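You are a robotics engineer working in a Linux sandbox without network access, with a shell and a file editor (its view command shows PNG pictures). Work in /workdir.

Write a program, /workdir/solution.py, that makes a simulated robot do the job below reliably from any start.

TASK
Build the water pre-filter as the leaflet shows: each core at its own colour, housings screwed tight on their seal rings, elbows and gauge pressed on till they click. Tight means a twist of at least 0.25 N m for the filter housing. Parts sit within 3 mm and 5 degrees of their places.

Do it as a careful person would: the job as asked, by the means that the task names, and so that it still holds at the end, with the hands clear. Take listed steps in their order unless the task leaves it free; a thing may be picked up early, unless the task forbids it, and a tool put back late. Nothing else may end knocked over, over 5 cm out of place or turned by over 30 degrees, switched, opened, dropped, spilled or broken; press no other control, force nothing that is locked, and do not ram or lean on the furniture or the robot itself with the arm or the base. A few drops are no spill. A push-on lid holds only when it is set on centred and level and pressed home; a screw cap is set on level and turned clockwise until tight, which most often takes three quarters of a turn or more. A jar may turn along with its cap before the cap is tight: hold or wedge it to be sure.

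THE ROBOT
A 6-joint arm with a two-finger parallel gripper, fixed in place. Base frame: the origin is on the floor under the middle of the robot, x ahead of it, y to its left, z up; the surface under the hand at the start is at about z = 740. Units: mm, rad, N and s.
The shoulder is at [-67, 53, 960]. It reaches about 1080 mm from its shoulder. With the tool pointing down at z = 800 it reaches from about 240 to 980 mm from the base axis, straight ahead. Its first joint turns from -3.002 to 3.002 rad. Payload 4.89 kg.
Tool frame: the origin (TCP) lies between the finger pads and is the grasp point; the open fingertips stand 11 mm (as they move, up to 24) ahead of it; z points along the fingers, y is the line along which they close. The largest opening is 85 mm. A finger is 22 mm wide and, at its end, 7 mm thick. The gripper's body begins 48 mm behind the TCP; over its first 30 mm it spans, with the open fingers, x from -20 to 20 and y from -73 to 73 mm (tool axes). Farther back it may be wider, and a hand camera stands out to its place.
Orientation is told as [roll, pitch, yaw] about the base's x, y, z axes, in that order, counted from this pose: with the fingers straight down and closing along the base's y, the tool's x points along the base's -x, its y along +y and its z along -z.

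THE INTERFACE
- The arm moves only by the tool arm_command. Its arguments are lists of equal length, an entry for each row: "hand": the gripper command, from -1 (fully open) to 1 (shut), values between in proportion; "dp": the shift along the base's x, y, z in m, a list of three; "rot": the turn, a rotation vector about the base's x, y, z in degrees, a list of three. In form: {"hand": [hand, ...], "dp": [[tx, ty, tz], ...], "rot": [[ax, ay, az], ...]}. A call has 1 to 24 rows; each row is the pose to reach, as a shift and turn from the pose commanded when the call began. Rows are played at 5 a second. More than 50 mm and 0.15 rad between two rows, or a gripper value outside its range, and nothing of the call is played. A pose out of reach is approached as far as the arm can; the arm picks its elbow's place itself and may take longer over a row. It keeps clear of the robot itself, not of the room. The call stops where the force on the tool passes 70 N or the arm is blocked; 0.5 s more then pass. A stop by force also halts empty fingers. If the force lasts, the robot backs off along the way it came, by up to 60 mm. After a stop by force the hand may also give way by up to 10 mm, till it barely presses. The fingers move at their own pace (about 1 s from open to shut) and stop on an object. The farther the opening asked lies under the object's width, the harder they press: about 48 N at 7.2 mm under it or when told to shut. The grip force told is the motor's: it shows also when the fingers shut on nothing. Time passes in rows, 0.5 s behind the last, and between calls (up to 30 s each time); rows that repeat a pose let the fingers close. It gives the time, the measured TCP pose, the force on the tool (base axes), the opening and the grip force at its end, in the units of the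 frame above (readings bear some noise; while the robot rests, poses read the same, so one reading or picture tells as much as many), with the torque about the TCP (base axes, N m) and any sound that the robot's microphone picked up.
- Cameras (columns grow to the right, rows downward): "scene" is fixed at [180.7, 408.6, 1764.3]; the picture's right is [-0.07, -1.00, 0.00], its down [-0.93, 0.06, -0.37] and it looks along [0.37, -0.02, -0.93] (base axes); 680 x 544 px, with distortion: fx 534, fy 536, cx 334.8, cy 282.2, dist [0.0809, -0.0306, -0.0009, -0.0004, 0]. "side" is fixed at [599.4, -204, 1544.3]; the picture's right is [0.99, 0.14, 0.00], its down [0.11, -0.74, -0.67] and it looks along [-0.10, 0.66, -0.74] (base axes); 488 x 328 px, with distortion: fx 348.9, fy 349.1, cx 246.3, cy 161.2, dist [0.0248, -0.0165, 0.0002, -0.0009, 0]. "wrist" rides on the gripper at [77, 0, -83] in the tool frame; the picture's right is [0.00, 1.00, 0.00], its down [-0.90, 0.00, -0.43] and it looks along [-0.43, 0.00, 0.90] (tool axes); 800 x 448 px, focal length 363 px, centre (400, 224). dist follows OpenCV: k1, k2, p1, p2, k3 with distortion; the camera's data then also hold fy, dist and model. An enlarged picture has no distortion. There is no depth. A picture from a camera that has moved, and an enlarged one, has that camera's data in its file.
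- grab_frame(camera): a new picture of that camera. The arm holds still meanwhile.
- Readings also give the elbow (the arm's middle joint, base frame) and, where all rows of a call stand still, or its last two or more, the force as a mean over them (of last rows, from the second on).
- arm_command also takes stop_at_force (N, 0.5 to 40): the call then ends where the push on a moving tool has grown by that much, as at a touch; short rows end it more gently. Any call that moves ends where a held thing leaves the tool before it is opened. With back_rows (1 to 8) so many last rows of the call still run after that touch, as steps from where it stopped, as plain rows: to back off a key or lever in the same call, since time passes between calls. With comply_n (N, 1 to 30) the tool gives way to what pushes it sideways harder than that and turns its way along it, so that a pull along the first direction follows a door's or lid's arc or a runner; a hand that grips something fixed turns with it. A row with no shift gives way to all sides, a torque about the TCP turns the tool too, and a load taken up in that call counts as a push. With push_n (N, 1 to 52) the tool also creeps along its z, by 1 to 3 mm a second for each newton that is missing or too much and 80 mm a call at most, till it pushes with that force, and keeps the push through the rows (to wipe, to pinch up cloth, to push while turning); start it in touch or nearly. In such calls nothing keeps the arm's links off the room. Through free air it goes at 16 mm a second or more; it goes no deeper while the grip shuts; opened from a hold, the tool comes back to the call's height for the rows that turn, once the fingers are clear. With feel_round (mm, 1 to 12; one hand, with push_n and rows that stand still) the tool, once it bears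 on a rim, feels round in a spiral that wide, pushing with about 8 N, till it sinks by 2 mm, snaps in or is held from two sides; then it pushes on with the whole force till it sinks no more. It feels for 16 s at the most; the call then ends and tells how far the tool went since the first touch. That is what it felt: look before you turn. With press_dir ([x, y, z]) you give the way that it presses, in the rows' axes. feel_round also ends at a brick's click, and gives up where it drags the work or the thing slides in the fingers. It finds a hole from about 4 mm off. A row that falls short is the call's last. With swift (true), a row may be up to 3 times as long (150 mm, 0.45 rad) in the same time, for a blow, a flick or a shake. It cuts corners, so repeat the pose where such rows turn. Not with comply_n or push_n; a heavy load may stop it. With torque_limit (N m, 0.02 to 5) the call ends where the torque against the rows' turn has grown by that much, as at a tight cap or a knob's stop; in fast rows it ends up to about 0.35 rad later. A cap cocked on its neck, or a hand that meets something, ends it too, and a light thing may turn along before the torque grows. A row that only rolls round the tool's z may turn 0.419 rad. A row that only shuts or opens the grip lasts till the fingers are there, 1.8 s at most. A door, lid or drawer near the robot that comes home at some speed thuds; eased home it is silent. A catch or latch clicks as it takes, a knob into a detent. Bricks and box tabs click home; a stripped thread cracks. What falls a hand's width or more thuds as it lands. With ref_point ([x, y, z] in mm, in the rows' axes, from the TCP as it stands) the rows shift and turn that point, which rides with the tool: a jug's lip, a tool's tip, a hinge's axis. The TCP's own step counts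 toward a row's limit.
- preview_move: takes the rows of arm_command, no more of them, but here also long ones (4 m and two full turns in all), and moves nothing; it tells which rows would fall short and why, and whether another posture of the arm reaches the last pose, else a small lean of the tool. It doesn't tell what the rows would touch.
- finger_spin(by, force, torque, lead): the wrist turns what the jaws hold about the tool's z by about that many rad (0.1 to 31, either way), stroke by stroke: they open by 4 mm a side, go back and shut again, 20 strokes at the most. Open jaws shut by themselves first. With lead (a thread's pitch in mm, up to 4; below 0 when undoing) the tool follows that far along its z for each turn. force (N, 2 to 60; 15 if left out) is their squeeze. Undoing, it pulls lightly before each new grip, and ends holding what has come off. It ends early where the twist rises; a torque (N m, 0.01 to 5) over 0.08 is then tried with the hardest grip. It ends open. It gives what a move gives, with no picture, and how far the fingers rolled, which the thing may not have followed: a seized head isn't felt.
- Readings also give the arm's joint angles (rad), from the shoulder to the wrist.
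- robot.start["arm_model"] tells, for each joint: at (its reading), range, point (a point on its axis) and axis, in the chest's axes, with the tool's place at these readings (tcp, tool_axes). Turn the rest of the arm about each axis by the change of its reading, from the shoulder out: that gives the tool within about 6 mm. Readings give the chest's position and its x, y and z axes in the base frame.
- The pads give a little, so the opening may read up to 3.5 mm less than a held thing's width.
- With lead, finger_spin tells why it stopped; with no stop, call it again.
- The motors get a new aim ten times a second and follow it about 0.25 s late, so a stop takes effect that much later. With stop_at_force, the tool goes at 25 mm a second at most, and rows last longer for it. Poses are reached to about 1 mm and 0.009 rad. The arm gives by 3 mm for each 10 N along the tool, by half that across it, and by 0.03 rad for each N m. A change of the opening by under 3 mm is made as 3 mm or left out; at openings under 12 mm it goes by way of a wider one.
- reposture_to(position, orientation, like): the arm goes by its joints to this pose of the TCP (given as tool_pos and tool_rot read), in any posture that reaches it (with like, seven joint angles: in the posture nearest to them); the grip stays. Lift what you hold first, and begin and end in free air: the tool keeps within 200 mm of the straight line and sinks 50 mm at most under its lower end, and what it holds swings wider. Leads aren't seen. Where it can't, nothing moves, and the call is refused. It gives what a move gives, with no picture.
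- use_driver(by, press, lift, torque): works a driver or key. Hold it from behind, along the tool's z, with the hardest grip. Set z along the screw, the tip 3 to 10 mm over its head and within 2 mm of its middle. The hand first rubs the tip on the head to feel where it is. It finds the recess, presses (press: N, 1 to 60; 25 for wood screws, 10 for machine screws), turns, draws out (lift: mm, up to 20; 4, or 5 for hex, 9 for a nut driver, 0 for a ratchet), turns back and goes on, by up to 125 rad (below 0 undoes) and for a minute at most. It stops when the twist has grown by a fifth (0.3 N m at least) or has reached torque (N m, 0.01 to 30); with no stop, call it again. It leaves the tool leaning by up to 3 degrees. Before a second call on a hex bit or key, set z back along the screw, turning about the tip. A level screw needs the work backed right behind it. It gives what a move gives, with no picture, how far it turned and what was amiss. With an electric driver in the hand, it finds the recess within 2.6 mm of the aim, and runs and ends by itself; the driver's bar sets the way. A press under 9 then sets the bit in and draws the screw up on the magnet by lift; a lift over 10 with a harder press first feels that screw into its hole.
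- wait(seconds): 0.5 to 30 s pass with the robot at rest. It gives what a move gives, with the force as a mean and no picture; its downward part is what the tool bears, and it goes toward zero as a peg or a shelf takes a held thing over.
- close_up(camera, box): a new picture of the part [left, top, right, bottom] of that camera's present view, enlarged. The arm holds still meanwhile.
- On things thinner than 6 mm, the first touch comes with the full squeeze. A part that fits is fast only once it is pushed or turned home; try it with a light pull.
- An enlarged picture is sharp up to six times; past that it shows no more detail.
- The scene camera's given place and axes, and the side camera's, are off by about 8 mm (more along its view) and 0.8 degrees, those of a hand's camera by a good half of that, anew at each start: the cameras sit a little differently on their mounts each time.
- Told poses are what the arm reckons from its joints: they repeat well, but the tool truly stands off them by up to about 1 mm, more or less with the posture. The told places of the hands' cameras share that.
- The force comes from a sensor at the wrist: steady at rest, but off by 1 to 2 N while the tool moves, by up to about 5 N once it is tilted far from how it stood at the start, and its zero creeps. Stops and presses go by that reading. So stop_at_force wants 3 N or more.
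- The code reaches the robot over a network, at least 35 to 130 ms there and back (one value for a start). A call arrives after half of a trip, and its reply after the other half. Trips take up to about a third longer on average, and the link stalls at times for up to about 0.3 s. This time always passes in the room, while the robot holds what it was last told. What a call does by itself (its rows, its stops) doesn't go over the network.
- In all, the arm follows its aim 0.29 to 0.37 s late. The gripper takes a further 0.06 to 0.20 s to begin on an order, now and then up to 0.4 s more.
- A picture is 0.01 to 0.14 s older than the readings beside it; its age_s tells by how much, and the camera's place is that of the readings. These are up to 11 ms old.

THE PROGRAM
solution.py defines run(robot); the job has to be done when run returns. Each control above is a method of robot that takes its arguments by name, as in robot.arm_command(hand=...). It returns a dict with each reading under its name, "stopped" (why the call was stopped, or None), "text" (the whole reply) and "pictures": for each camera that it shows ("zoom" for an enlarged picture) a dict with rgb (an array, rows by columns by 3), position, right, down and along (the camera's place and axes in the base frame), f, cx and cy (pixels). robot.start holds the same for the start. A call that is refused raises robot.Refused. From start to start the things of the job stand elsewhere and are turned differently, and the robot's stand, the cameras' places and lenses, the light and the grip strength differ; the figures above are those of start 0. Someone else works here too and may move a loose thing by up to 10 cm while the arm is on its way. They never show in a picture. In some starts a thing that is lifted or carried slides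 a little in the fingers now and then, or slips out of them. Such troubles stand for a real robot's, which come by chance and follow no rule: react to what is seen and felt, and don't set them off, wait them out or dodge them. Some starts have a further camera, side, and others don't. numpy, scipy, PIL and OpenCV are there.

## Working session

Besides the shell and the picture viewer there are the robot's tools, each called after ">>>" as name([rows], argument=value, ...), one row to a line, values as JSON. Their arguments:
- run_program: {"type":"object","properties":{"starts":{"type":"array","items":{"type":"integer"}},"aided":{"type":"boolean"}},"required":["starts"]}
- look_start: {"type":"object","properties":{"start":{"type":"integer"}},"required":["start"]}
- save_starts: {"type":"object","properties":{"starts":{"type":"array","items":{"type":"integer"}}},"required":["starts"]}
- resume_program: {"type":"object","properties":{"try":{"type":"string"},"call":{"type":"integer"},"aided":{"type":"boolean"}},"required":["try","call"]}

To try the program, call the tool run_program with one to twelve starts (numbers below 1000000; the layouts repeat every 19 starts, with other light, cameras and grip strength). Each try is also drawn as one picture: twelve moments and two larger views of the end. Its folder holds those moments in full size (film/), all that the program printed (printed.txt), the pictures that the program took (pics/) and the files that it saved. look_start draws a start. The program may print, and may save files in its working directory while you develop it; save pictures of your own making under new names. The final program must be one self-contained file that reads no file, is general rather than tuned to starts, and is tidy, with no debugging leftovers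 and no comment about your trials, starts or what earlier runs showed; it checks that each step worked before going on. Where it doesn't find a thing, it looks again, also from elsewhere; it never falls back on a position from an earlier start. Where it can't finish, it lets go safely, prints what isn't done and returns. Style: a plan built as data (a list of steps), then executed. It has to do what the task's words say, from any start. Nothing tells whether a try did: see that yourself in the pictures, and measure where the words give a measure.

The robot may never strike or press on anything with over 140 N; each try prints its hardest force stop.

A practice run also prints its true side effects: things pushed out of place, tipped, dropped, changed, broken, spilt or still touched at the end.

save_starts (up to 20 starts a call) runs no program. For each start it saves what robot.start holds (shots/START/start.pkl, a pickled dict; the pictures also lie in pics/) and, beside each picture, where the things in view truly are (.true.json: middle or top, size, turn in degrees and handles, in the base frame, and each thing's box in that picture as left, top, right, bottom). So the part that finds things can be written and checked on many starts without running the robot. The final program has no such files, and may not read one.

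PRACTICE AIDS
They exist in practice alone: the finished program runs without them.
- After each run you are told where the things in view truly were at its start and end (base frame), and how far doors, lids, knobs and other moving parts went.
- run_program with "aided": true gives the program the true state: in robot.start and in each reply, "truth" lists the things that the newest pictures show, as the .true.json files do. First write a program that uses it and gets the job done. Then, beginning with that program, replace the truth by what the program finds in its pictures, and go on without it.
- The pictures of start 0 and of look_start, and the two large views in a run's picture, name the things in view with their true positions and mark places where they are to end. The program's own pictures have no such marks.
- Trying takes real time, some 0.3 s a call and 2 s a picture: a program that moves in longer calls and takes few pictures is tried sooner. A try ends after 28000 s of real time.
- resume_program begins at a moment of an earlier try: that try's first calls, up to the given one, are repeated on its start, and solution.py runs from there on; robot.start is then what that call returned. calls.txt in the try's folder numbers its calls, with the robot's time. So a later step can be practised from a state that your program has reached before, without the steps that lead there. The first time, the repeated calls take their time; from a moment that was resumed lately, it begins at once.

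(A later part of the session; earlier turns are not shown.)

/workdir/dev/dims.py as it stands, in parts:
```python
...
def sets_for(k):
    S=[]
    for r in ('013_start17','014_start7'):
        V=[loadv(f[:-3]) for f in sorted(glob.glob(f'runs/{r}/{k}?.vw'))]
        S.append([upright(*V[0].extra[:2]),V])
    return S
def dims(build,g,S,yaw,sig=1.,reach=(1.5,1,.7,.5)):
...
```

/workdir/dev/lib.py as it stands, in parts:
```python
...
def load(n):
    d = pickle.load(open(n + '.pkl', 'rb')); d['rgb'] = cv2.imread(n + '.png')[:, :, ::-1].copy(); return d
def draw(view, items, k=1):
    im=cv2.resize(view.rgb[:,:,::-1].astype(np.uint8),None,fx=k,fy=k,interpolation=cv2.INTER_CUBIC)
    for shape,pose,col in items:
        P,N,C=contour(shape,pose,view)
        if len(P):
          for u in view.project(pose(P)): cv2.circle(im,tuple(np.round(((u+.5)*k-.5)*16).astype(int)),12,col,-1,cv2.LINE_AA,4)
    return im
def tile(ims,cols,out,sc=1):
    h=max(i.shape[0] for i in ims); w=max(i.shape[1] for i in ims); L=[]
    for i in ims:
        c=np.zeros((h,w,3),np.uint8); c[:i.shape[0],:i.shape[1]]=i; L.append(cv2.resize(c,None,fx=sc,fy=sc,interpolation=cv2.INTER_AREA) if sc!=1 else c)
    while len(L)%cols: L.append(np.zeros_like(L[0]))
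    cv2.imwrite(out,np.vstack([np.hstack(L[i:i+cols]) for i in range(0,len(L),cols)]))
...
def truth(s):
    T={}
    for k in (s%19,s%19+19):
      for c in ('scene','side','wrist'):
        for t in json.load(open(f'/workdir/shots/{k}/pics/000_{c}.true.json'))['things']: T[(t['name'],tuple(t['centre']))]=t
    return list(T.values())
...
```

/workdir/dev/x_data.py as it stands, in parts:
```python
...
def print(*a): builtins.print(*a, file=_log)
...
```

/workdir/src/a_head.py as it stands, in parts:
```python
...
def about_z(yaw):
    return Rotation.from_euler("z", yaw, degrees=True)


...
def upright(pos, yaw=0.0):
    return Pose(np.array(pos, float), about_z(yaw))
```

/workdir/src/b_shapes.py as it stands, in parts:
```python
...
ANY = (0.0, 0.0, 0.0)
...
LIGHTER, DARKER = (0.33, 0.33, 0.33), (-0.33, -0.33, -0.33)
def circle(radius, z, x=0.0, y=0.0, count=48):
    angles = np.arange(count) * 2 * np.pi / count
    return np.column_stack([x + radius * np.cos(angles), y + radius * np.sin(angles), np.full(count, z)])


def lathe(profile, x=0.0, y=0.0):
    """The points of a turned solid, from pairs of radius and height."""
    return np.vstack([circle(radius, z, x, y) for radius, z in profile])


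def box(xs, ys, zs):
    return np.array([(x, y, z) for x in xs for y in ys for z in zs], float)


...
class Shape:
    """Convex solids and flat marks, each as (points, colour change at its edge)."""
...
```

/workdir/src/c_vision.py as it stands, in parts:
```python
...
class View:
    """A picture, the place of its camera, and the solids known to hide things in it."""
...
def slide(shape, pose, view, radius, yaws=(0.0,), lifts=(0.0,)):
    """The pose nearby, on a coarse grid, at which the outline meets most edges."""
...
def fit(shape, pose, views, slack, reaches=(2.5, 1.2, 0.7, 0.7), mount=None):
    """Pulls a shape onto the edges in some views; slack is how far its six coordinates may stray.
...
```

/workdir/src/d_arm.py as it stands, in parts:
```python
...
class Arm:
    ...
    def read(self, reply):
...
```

View /workdir/v/a.png

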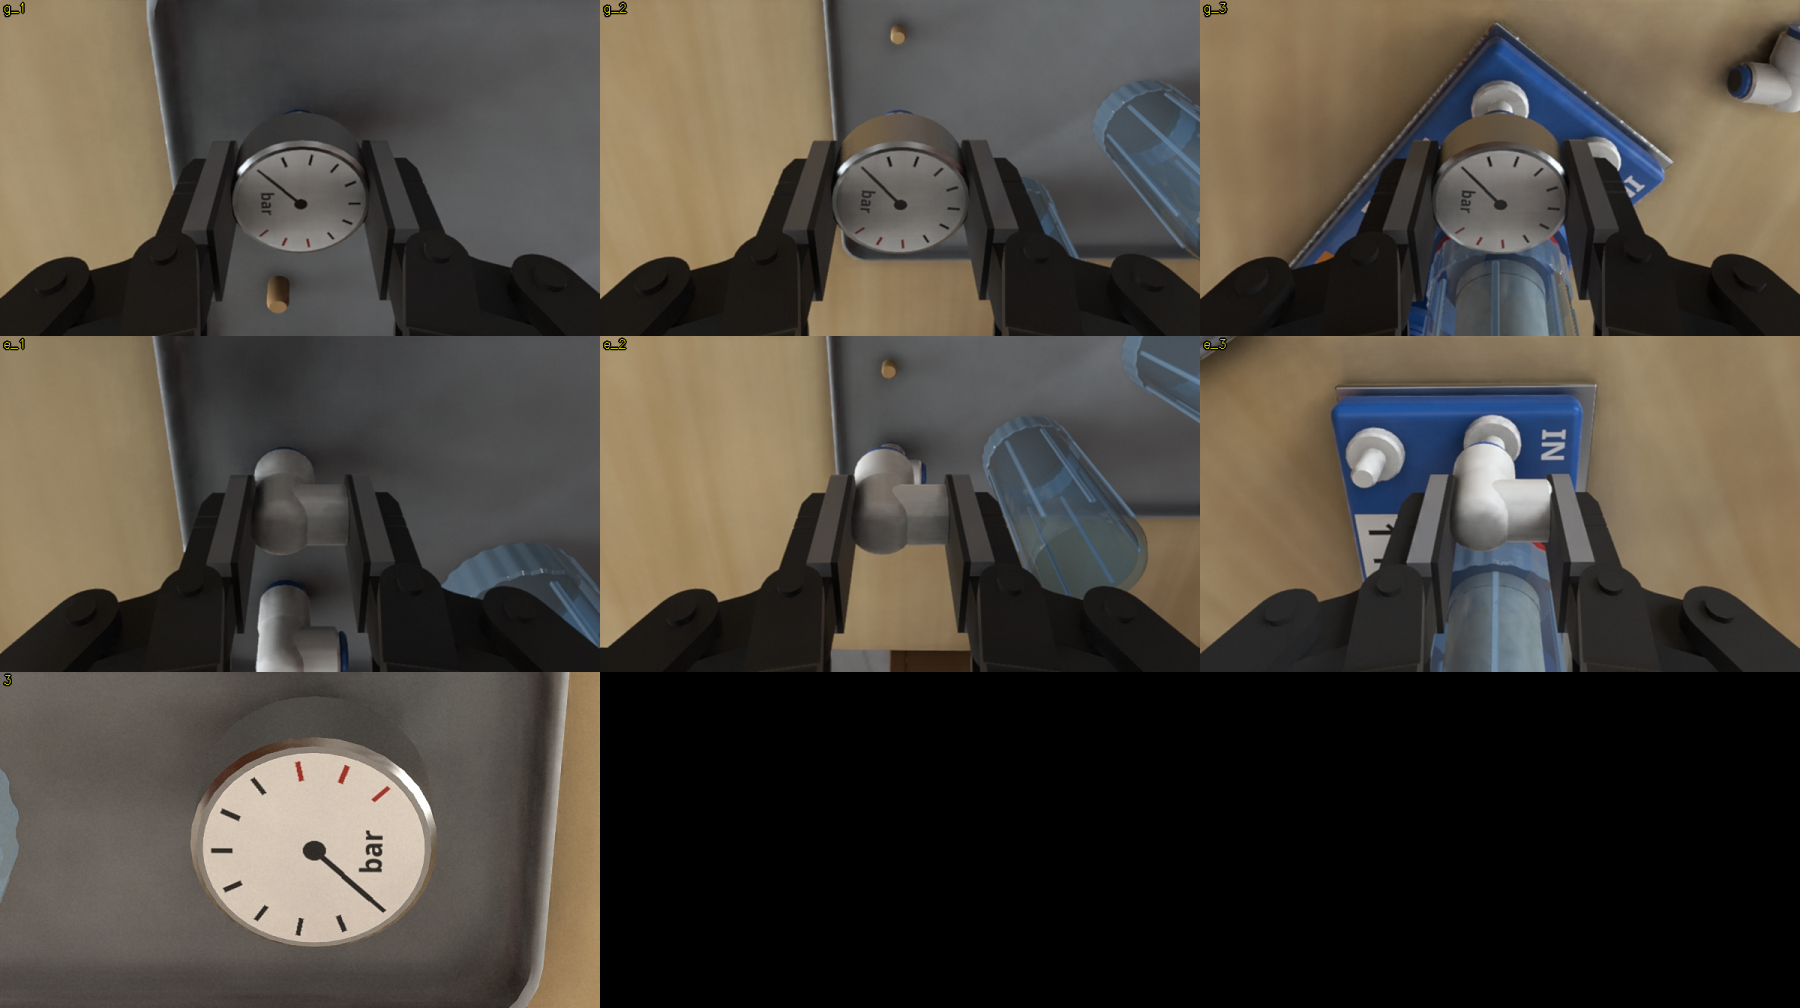

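```bash
cd /workdir && cat dev/m6.py | head -90; cut -c1-260 runs/010_start16/printed.txt | head -70
```

```text
from tk import *
x=np.load('v/ba.npy'); fix=x[7:13]
L=[]
for n,z in [('elbow_top_5',29),('elbow_top2_5',29),('elbow_top_5',38),('elbow_top2_5',38)]:
    p=load('runs/004_start16/'+n)
    im=ortho(p,(690,213,-44),z,fix,(-20,20),(-22,26),11)[:,:,::-1].copy()
    for y in range(-20,26,2):
        for xx in range(-20,20,5): cv2.circle(im,((xx+20)*11,(26-y)*11),1,(0,0,255) if y%10==0 else (0,255,0))
        cv2.putText(im,str(y),(0,(26-y)*11+4),0,.35,(0,255,255))
    L.append(im)
cv2.imwrite('v/a.png',np.hstack(L))
at             t=253.1 p=[690.7, 213.1, 785.6] r=[  0.     0.11 -43.89] F=[0.0, -0.2, 0.0] T=[0.02, 0.02, 0.0] op=45.4 g=0.1 {}
grip           t=254.7 p=[690.8, 213.1, 785.2] r=[  0.     0.11 -43.89] F=[0.3, 0.0, 0.3] T=[0.0, 0.05, 0.0] op=28.1 g=49.0 {}
[('manifold', [516.0, 516.0, 774.0], 106.0, 0, [740.0, 808.0]), (' fitting', [690.0, 214.0, 876.0], -44.0, 0, [859.0, 894.0]), (' fitting', [733.0, 171.0, 761.0], -44.0, 0, [744.0, 778.0]), ('re gauge', [638.0, 267.0, 762.0], -44.0, 0, [744.0, 780.0])]
over           t=262.7 p=[542.4, 373.9, 826.7] r=[ -0.11   0.23 106.  ] F=[0.5, 0.0, 0.0] T=[-0.01, 0.05, 0.0] op=28.1 g=48.9 {}
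down           t=267.4 p=[542.3, 374.2, 820.9] r=[ -0.11   0.23 106.  ] F=[0.5, -0.4, 0.6] T=[0.07, 0.05, 0.01] op=28.1 g=49.4 {'stopped': 'stopped in row 20: the force on the tool changed by as much as was asked; the commanded po'}
bottom 39.60000000000002
press          t=268.9 p=[542.3, 374.2, 820.9] r=[ -0.11   0.23 106.  ] F=[0.0, -0.5, 2.7] T=[0.04, 0.06, 0.01] op=28.1 g=49.2 {}
bottom 39.60000000000002
press          t=270.5 p=[542.3, 374.2, 820.9] r=[ -0.11   0.23 106.  ] F=[-1.2, -1.0, 7.5] T=[0.01, 0.09, 0.01] op=28.1 g=49.0 {}
bottom 39.60000000000002
press          t=272.0 p=[542.3, 374.2, 820.9] r=[ -0.11   0.23 106.  ] F=[-1.6, -1.4, 9.8] T=[0.02, 0.12, 0.01] op=28.1 g=49.1 {}
bottom 39.60000000000002
press          t=273.5 p=[542.3, 374.2, 820.9] r=[ -0.11   0.29 106.  ] F=[-2.7, -1.9, 14.3] T=[-0.01, 0.17, 0.01] op=28.1 g=48.8 {}
bottom 39.60000000000002
press          t=275.1 p=[542.4, 374.2, 820.9] r=[ -0.11   0.29 106.  ] F=[-3.3, -2.0, 16.6] T=[-0.04, 0.17, 0.0] op=28.1 g=48.7 {}
bottom 39.60000000000002
press          t=276.6 p=[542.4, 374.3, 820.9] r=[ -0.11   0.29 106.  ] F=[-4.4, -2.6, 21.1] T=[-0.07, 0.23, 0.01] op=28.1 g=48.5 {}
bottom 39.60000000000002
press          t=278.1 p=[542.4, 374.3, 820.9] r=[ -0.11   0.29 106.  ] F=[-5.0, -2.9, 23.4] T=[-0.07, 0.22, 0.0] op=28.1 g=48.9 {}
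bottom 39.60000000000002
press          t=279.6 p=[542.5, 374.3, 820.9] r=[ -0.11   0.29 106.  ] F=[-6.0, -3.4, 28.0] T=[-0.1, 0.28, 0.0] op=28.1 g=49.1 {}
bottom 39.60000000000002
press          t=281.2 p=[542.6, 374.4, 820.8] r=[ -0.11   0.29 106.  ] F=[-6.8, -3.6, 30.2] T=[-0.13, 0.27, 0.0] op=28.1 g=49.0 {}
bottom 39.5
press          t=282.7 p=[542.5, 374.3, 820.8] r=[ -0.29   0.17 106.  ] F=[-5.6, -2.4, 34.3] T=[-0.1, 0.22, -0.01] op=28.1 g=48.1 {}
bottom 39.5
press          t=284.2 p=[542.7, 374.4, 820.8] r=[ -0.11   0.29 106.  ] F=[-8.0, -4.0, 36.8] T=[-0.19, 0.3, -0.01] op=28.1 g=48.9 {}
bottom 39.5
press          t=285.8 p=[542.6, 374.3, 820.8] r=[ -0.29   0.29 106.  ] F=[-6.6, -3.0, 40.9] T=[-0.12, 0.3, 0.0] op=28.1 g=48.8 {}
bottom 39.5
clock: 285.8
tool_pos: [542.6, 374.3, 820.8]
tool_rot: [-0.005, 0.005, 1.85]
ft_force: [-6.6, -3.0, 40.9]
ft_torque: [-0.12, 0.3, 0.0]
opening: 28.1
grasp_force: 48.8
joint angles: [0.442, 0.517, 0.0, 1.806, 2.327, 1.576, -1.408]
elbow: [247.0, 96.0, 1330.1]
joints allow a turn about the tool's z of: [4.363, -1.571]
chest position: [-0.7, -0.6, 960.1]
chest axes: [[1.0, 0.0, 0.0009], [0.0, 1.0, 0.0006], [-0.0009, -0.0006, 1.0]]
stops so far: 1, the hardest at 70 N
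[('manifold', [516.0, 516.0, 774.0], 106.0, 0, [740.0, 808.0]), (' fitting', [544.0, 371.0, 799.0], 105.0, 0, [782.0, 816.0]), (' fitting', [733.0, 171.0, 761.0], -44.0, 0, [744.0, 778.0]), ('re gauge', [638.0, 267.0, 762.0], -44.0, 0, [744.0, 780.0])]
pull           t=287.4 p=[542.7, 374.3, 820.8] r=[ -0.29   0.17 106.  ] F=[-0.5, -0.1, 13.5] T=[0.05, 0.04, 0.0] op=28.1 g=48.6 {}
bottom 39.5
pull           t=288.9 p=[542.5, 374.1, 820.8] r=[ -0.29   0.11 106.  ] F=[1.4, 0.8, 4.7] T=[0.07, -0.01, 0.01] op=28.1 g=48.4 {}
bottom 39.5
pull           t=290.5 p=[542.5, 374.2, 820.8] r=[ -0.11   0.17 106.  ] F=[0.2, -0.4, 0.4] T=[0.06, 0.02, 0.0] op=28.1 g=48.7 {}
bottom 39.5
pull           t=292.0 p=[542.5, 374.3, 821.7] r=[ -0.11   0.17 106.  ] F=[0.4, -0.4, -0.3] T=[0.06, 0.05, 0.0] op=28.1 g=48.5 {}
bottom 40.40000000000009
pull           t=293.5 p=[542.6, 374.1, 823.9] r=[ -0.11   0.17 106.  ] F=[0.3, -0.5, -0.6] T=[0.07, 0.05, 0.02] op=28.1 g=49.0 {}
bottom 42.60000000000002
pull           t=295.1 p=[542.6, 374.0, 824.8] r=[ -0.11   0.17 106.  ] F=[0.2, -0.2, -0.7] T=[0.04, 0.03, 0.0] op=28.1 g=48.8 {}
bottom 43.5
pull           t=296.6 p=[542.5, 374.4, 826.4] r=[ -0.11   0.17 106.  ] F=[0.5, -0.4, -0.5] T=[0.06, 0.1, -0.02] op=28.1 g=48.9 {}
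bottom 45.10000000000002
pull           t=298.1 p=[542.5, 374.3, 828.1] r=[ -0.11   0.17 106.  ] F=[0.6, -0.1, -0.5] T=[0.02, 0.1, -0.02] op=28.1 g=48.8 {}
bottom 46.80000000000007
pull           t=299.7 p=[542.2, 374.2, 829.7] r=[ -0.11   0.17 106.  ] F=[0.3, -0.3, -0.7] T=[0.05, 0.05, -0.04] op=28.1 g=49.0 {}
bottom 48.40000000000009
pull           t=301.2 p=[542.5, 374.1, 830.9] r=[ -0.11   0.17 106.  ] F=[0.1, -0.2, -0.8] T=[0.02, 0.03, -0.03] op=28.1 g=48.8 {}
bottom 49.60000000000002
pull           t=302.7 p=[542.5, 374.1, 832.6] r=[ -0.11   0.17 106.  ] F=[0.2, -0.5, -0.9] T=[0.08, 0.03, -0.03] op=28.1 g=48.7 {}
bottom 51.30000000000007
pull           t=304.2 p=[542.4, 374.4, 834.4] r=[ -0.11   0.17 106.  ] F=[0.7, -0.5, -0.8] T=[0.07, 0.13, -0.02] op=28.1 g=48.7 {}
bottom 53.10000000000002
[('manifold', [516.0, 516.0, 774.0], 106.0, 0, [740.0, 808.0]), (' fitting', [530.0, 290.0, 750.0], 93.0, 92, [738.0, 761.0]), (' fitting', [733.0, 171.0, 761.0], -44.0, 0, [744.0, 778.0]), ('re gauge', [638.0, 267.0, 762.0], -44.0, 0, [744.0, 780.0])]
at             t=314.4 p=[639.1, 267.4, 785.2] r=[  0.     0.   -43.72] F=[0.5, -0.2, 0.2] T=[0.03, 0.08, 0.02] op=55.4 g=0.0 {}
```

```bash
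cd /workdir && cat dev/m5.py | head -50; cut -c1-200 runs/009_start16/printed.txt | head -50; python - <<'E'
exec(open('/workdir/dev/lib.py').read())
print([t for t in truth(5) if 'leaf' in t['name'] or 'manif' in t['name']], set(t['name'] for t in truth(5)))
E
```

```text
from m3 import *
R='runs/004_start16/'
A=[section(load(R+'ring_low_4'),np.array([190,689.]),(-6,34),32,fix,12),section(load(R+'elbow_low_5'),np.array([690,213.]),(0,44),22,fix,11)[:480],section(load('runs/003_start16/gauge_low_5'),np.array([638,267.]),(0,48),24,fix,10)]
B=[section(load(R+'core_low_3'),np.array([275,774.]),(-6,99),36,fix,8),section(load('runs/003_start16/hous_low_2'),np.array([685,337.]),(-20,120),50,fix,6)]
A=np.hstack(A);B=np.hstack(B)
B=np.hstack([B,np.zeros((B.shape[0],A.shape[1]-B.shape[1],3),np.uint8)])
cv2.imwrite('v/a.png',np.vstack([A,B]))
start          t=178.8 p=[528.8, 434.3, 882.9] r=[  0.4   -0.29 -85.49] F=[0.6, -0.2, 0.0] T=[0.02, 0.11, 0.01] op=70.9 g=0.1 {'taken': '', 'arm_model': "{'at': [-0.21799, 0.13195, 0.0, 1.68843, 1.820
back           t=187.3 p=[529.6, 434.6, 878.4] r=[   0.      0.   -169.71] F=[0.4, 0.1, 0.2] T=[-0.02, 0.06, 0.01] op=70.9 g=0.1 {}
grip           t=189.5 p=[529.6, 434.6, 878.6] r=[   0.      0.   -169.71] F=[0.4, -0.3, 2.8] T=[-0.02, 0.12, 0.01] op=57.2 g=47.9 {}
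turn           t=191.6 p=[529.7, 434.3, 878.4] r=[  0.     0.11 170.4 ] F=[-0.6, -1.1, 6.6] T=[0.0, 0.14, 0.04] op=57.2 g=47.5 {}
turn           t=193.7 p=[529.6, 433.9, 878.4] r=[  0.     0.11 150.4 ] F=[-0.7, -1.2, 9.4] T=[-0.01, 0.22, 0.05] op=57.2 g=47.5 {}
turn           t=195.8 p=[529.4, 433.7, 878.2] r=[  0.     0.11 130.29] F=[-1.4, -0.9, 9.0] T=[-0.08, 0.12, 0.06] op=57.2 g=47.5 {}
turn           t=198.0 p=[529.2, 433.6, 878.1] r=[  0.     0.11 110.29] F=[-3.5, -3.1, 7.4] T=[-0.02, 0.08, 0.04] op=57.2 g=47.5 {}
turn           t=200.1 p=[528.6, 433.8, 877.8] r=[ 0.    0.11 90.3 ] F=[-3.8, -2.9, 8.2] T=[-0.17, 0.28, 0.02] op=57.2 g=47.6 {}
turn           t=202.2 p=[528.3, 433.9, 877.7] r=[ 0.    0.11 70.36] F=[-4.3, -2.8, 8.1] T=[-0.11, 0.05, 0.05] op=57.2 g=47.4 {}
turn           t=204.4 p=[528.1, 434.1, 877.5] r=[ 0.    0.23 50.19] F=[-1.2, -3.0, 5.7] T=[0.01, 0.15, -0.05] op=57.2 g=47.8 {}
turn           t=206.5 p=[528.2, 434.1, 877.3] r=[-0.11  0.29 30.31] F=[-3.3, -3.3, 6.9] T=[0.6, 0.3, 0.03] op=57.2 g=48.2 {}
turn           t=208.7 p=[528.2, 434.3, 877.1] r=[-0.11  0.4  10.31] F=[-4.5, -1.3, 10.1] T=[0.19, 0.36, 0.0] op=57.2 g=47.8 {}
turn           t=210.8 p=[528.3, 434.6, 877.0] r=[-0.11  0.52 -9.63] F=[-5.0, -1.2, 9.3] T=[0.04, 0.0, 0.06] op=57.2 g=47.3 {}
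turn           t=212.9 p=[528.6, 434.8, 876.7] r=[ -0.11   0.52 -29.68] F=[-5.4, -0.7, 8.2] T=[0.15, -0.18, 0.05] op=57.2 g=47.8 {}
turn           t=215.1 p=[528.7, 435.0, 876.5] r=[  0.     0.4  -49.68] F=[-1.7, 1.3, 7.3] T=[0.27, 0.11, 0.05] op=57.2 g=47.1 {}
turn           t=217.2 p=[528.9, 435.1, 876.4] r=[  0.     0.4  -69.79] F=[-2.6, 1.2, 10.2] T=[-0.23, 0.39, 0.04] op=57.2 g=47.8 {}
turn           t=219.3 p=[529.1, 435.1, 876.2] r=[  0.     0.52 -89.38] F=[-1.7, 1.7, 5.8] T=[0.08, -0.05, 0.04] op=57.2 g=47.5 {}
[('manifold', [516.0, 516.0, 774.0], 106.0, [740.0, 808.0]), ('ter core', [529.0, 434.0, 830.0], -74.0, [788.0, 873.0]), ('eal ring', [529.0, 435.0, 776.0], 17.0, [774.0, 779.0]), (' housing', [529.0,
open           t=221.0 p=[529.1, 435.1, 876.2] r=[  0.     0.52 -89.5 ] F=[0.3, -0.1, -0.2] T=[-0.01, 0.07, 0.0] op=68.0 g=0.0 {}
back           t=229.6 p=[528.5, 434.3, 876.3] r=[   0.     -0.29 -169.77] F=[0.5, 0.0, -0.3] T=[0.01, 0.09, 0.01] op=68.0 g=0.1 {}
grip           t=231.8 p=[529.1, 434.4, 875.8] r=[  -0.11   -0.23 -169.77] F=[2.6, 2.1, 0.2] T=[0.03, 0.11, 0.0] op=56.5 g=37.1 {}
turn           t=233.9 p=[529.1, 434.4, 875.7] r=[ -0.11  -0.11 170.51] F=[-1.3, -0.5, 8.3] T=[0.02, 0.05, 0.04] op=56.5 g=37.4 {}
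turn           t=236.0 p=[529.0, 434.3, 875.5] r=[ -0.11  -0.11 150.4 ] F=[-1.2, -0.8, 10.0] T=[-0.11, 0.44, 0.05] op=56.5 g=37.5 {}
turn           t=238.2 p=[529.0, 434.2, 875.3] r=[ -0.11  -0.11 130.23] F=[-1.4, -0.6, 10.6] T=[-0.23, 0.57, 0.03] op=56.5 g=37.4 {}
turn           t=239.8 p=[528.9, 433.8, 875.4] r=[ -0.23  -0.11 114.99] F=[1.1, -0.7, 0.6] T=[0.07, 0.08, -0.48] op=56.5 g=37.6 {'stopped': 'stopped in row 6: the torque grew by the amount asked; the 
[('manifold', [516.0, 516.0, 774.0], 106.0, [740.0, 808.0]), ('ter core', [529.0, 434.0, 830.0], -74.0, [788.0, 873.0]), ('eal ring', [529.0, 435.0, 776.0], 17.0, [774.0, 779.0]), (' housing', [529.0,
more           t=241.5 p=[528.2, 433.6, 875.3] r=[ -0.11   0.   115.11] F=[-3.7, -2.8, 2.0] T=[-0.07, 0.22, 0.48] op=56.2 g=36.9 {}
more           t=243.0 p=[528.1, 433.6, 875.3] r=[ -0.11   0.11 114.76] F=[-1.5, -2.9, 0.4] T=[-0.13, 0.55, 1.32] op=56.2 g=36.8 {}
[('manifold', [516.0, 516.0, 774.0], 106.0, [740.0, 808.0]), ('ter core', [528.0, 434.0, 831.0], -74.0, [788.0, 873.0]), ('eal ring', [528.0, 435.0, 776.0], 16.0, [774.0, 779.0]), (' housing', [528.0,
open           t=244.2 p=[528.8, 434.3, 875.5] r=[ -0.11   0.11 112.19] F=[0.1, -0.7, -0.3] T=[0.1, 0.01, 0.01] op=68.4 g=0.0 {}
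[('manifold', [516.0, 516.0, 774.0], 106.0, [740.0, 808.0]), ('ter core', [528.0, 434.0, 830.0], -74.0, [788.0, 873.0]), ('eal ring', [528.0, 435.0, 776.0], 16.0, [774.0, 779.0]), (' housing', [528.0,
[{'name': 'filter manifold', 'centre': [504.0, 611.0, 774.0], 'size': [320.0, 110.0, 68.0], 'yaw': 51.0, 'tilt': 0, 'foot_top_z': [740.0, 808.0], 'box': [380, 290, 568, 428]}] {'elbow fitting', 'black filter core', 'orange filter core', 'filter housing', 'white filter core', 'pressure gauge', 'seal ring', 'filter manifold'}
```

```bash
cd /workdir && cat > dev/t9.py <<'E'
exec(open('/workdir/dev/dims.py').read())
def gauge(g):
    r0,r1,w,rd,zd,R,z0,zt,rf,an,n1,wn=g
    ticks=[about_z(90+27*i).apply(box((r0,r1),(-w,w),[zd])) for i in range(-5,5)]
    return Shape([(lathe([(R,z0),(R,zt)]),ANY),(lathe([(rf-.7,0),(rf,.7),(rf,3)]),ANY)],[(p,LIGHTER) for p in ticks+[circle(rd,zd),about_z(an).apply(box((3,n1),(-wn,wn),[zd]))]],.7)
S=sets_for('gauge'); ba=np.load('v/ba.npy')
g=[12.6,15.8,.45,1.8,36,19,20,35.5,8.8,-135,15.5,.4]
for n in ('g_1',):
    v=View(load('runs/010_start16/'+n),ba[7:13]); 
    Q=slide(gauge(g),upright((638,267,744),-44),v,4,range(-10,11,3)); Q,s=fit(gauge(g),Q,[v],(3,3,.01,.01,.01,5)); print(s); S.append([Q,[v]])
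v=View(load('runs/003_start16/gauge_low_5'),ba[7:13]); S[-1][1].append(v)
g,VP=dims(gauge,g,S,10,sig=np.array([1,1,1,1,1,1,4,1,1,2,1,1]),reach=(1.2,.7,.5))
tile([draw(v,[(gauge(g),P,(0,255,255))])[:,100:700] for v,P in VP[6:]],3,'v/a.png')
E
time python dev/t9.py
```

```text
0.8522727272727273
[  12.51   15.73    0.39    1.75   36.11   18.83   20.26   34.92    8.98 -134.81   15.6     0.42] med 0.098
[  12.49   15.72    0.39    1.75   36.06   18.88   20.4    34.62    9.05 -134.83   15.63    0.42] med 0.08
[  12.48   15.72    0.39    1.76   36.06   18.93   20.64   34.51    9.   -134.87   15.63    0.42] med 0.068
real	0m25.682s
user	0m25.919s
sys	0m0.184s
```

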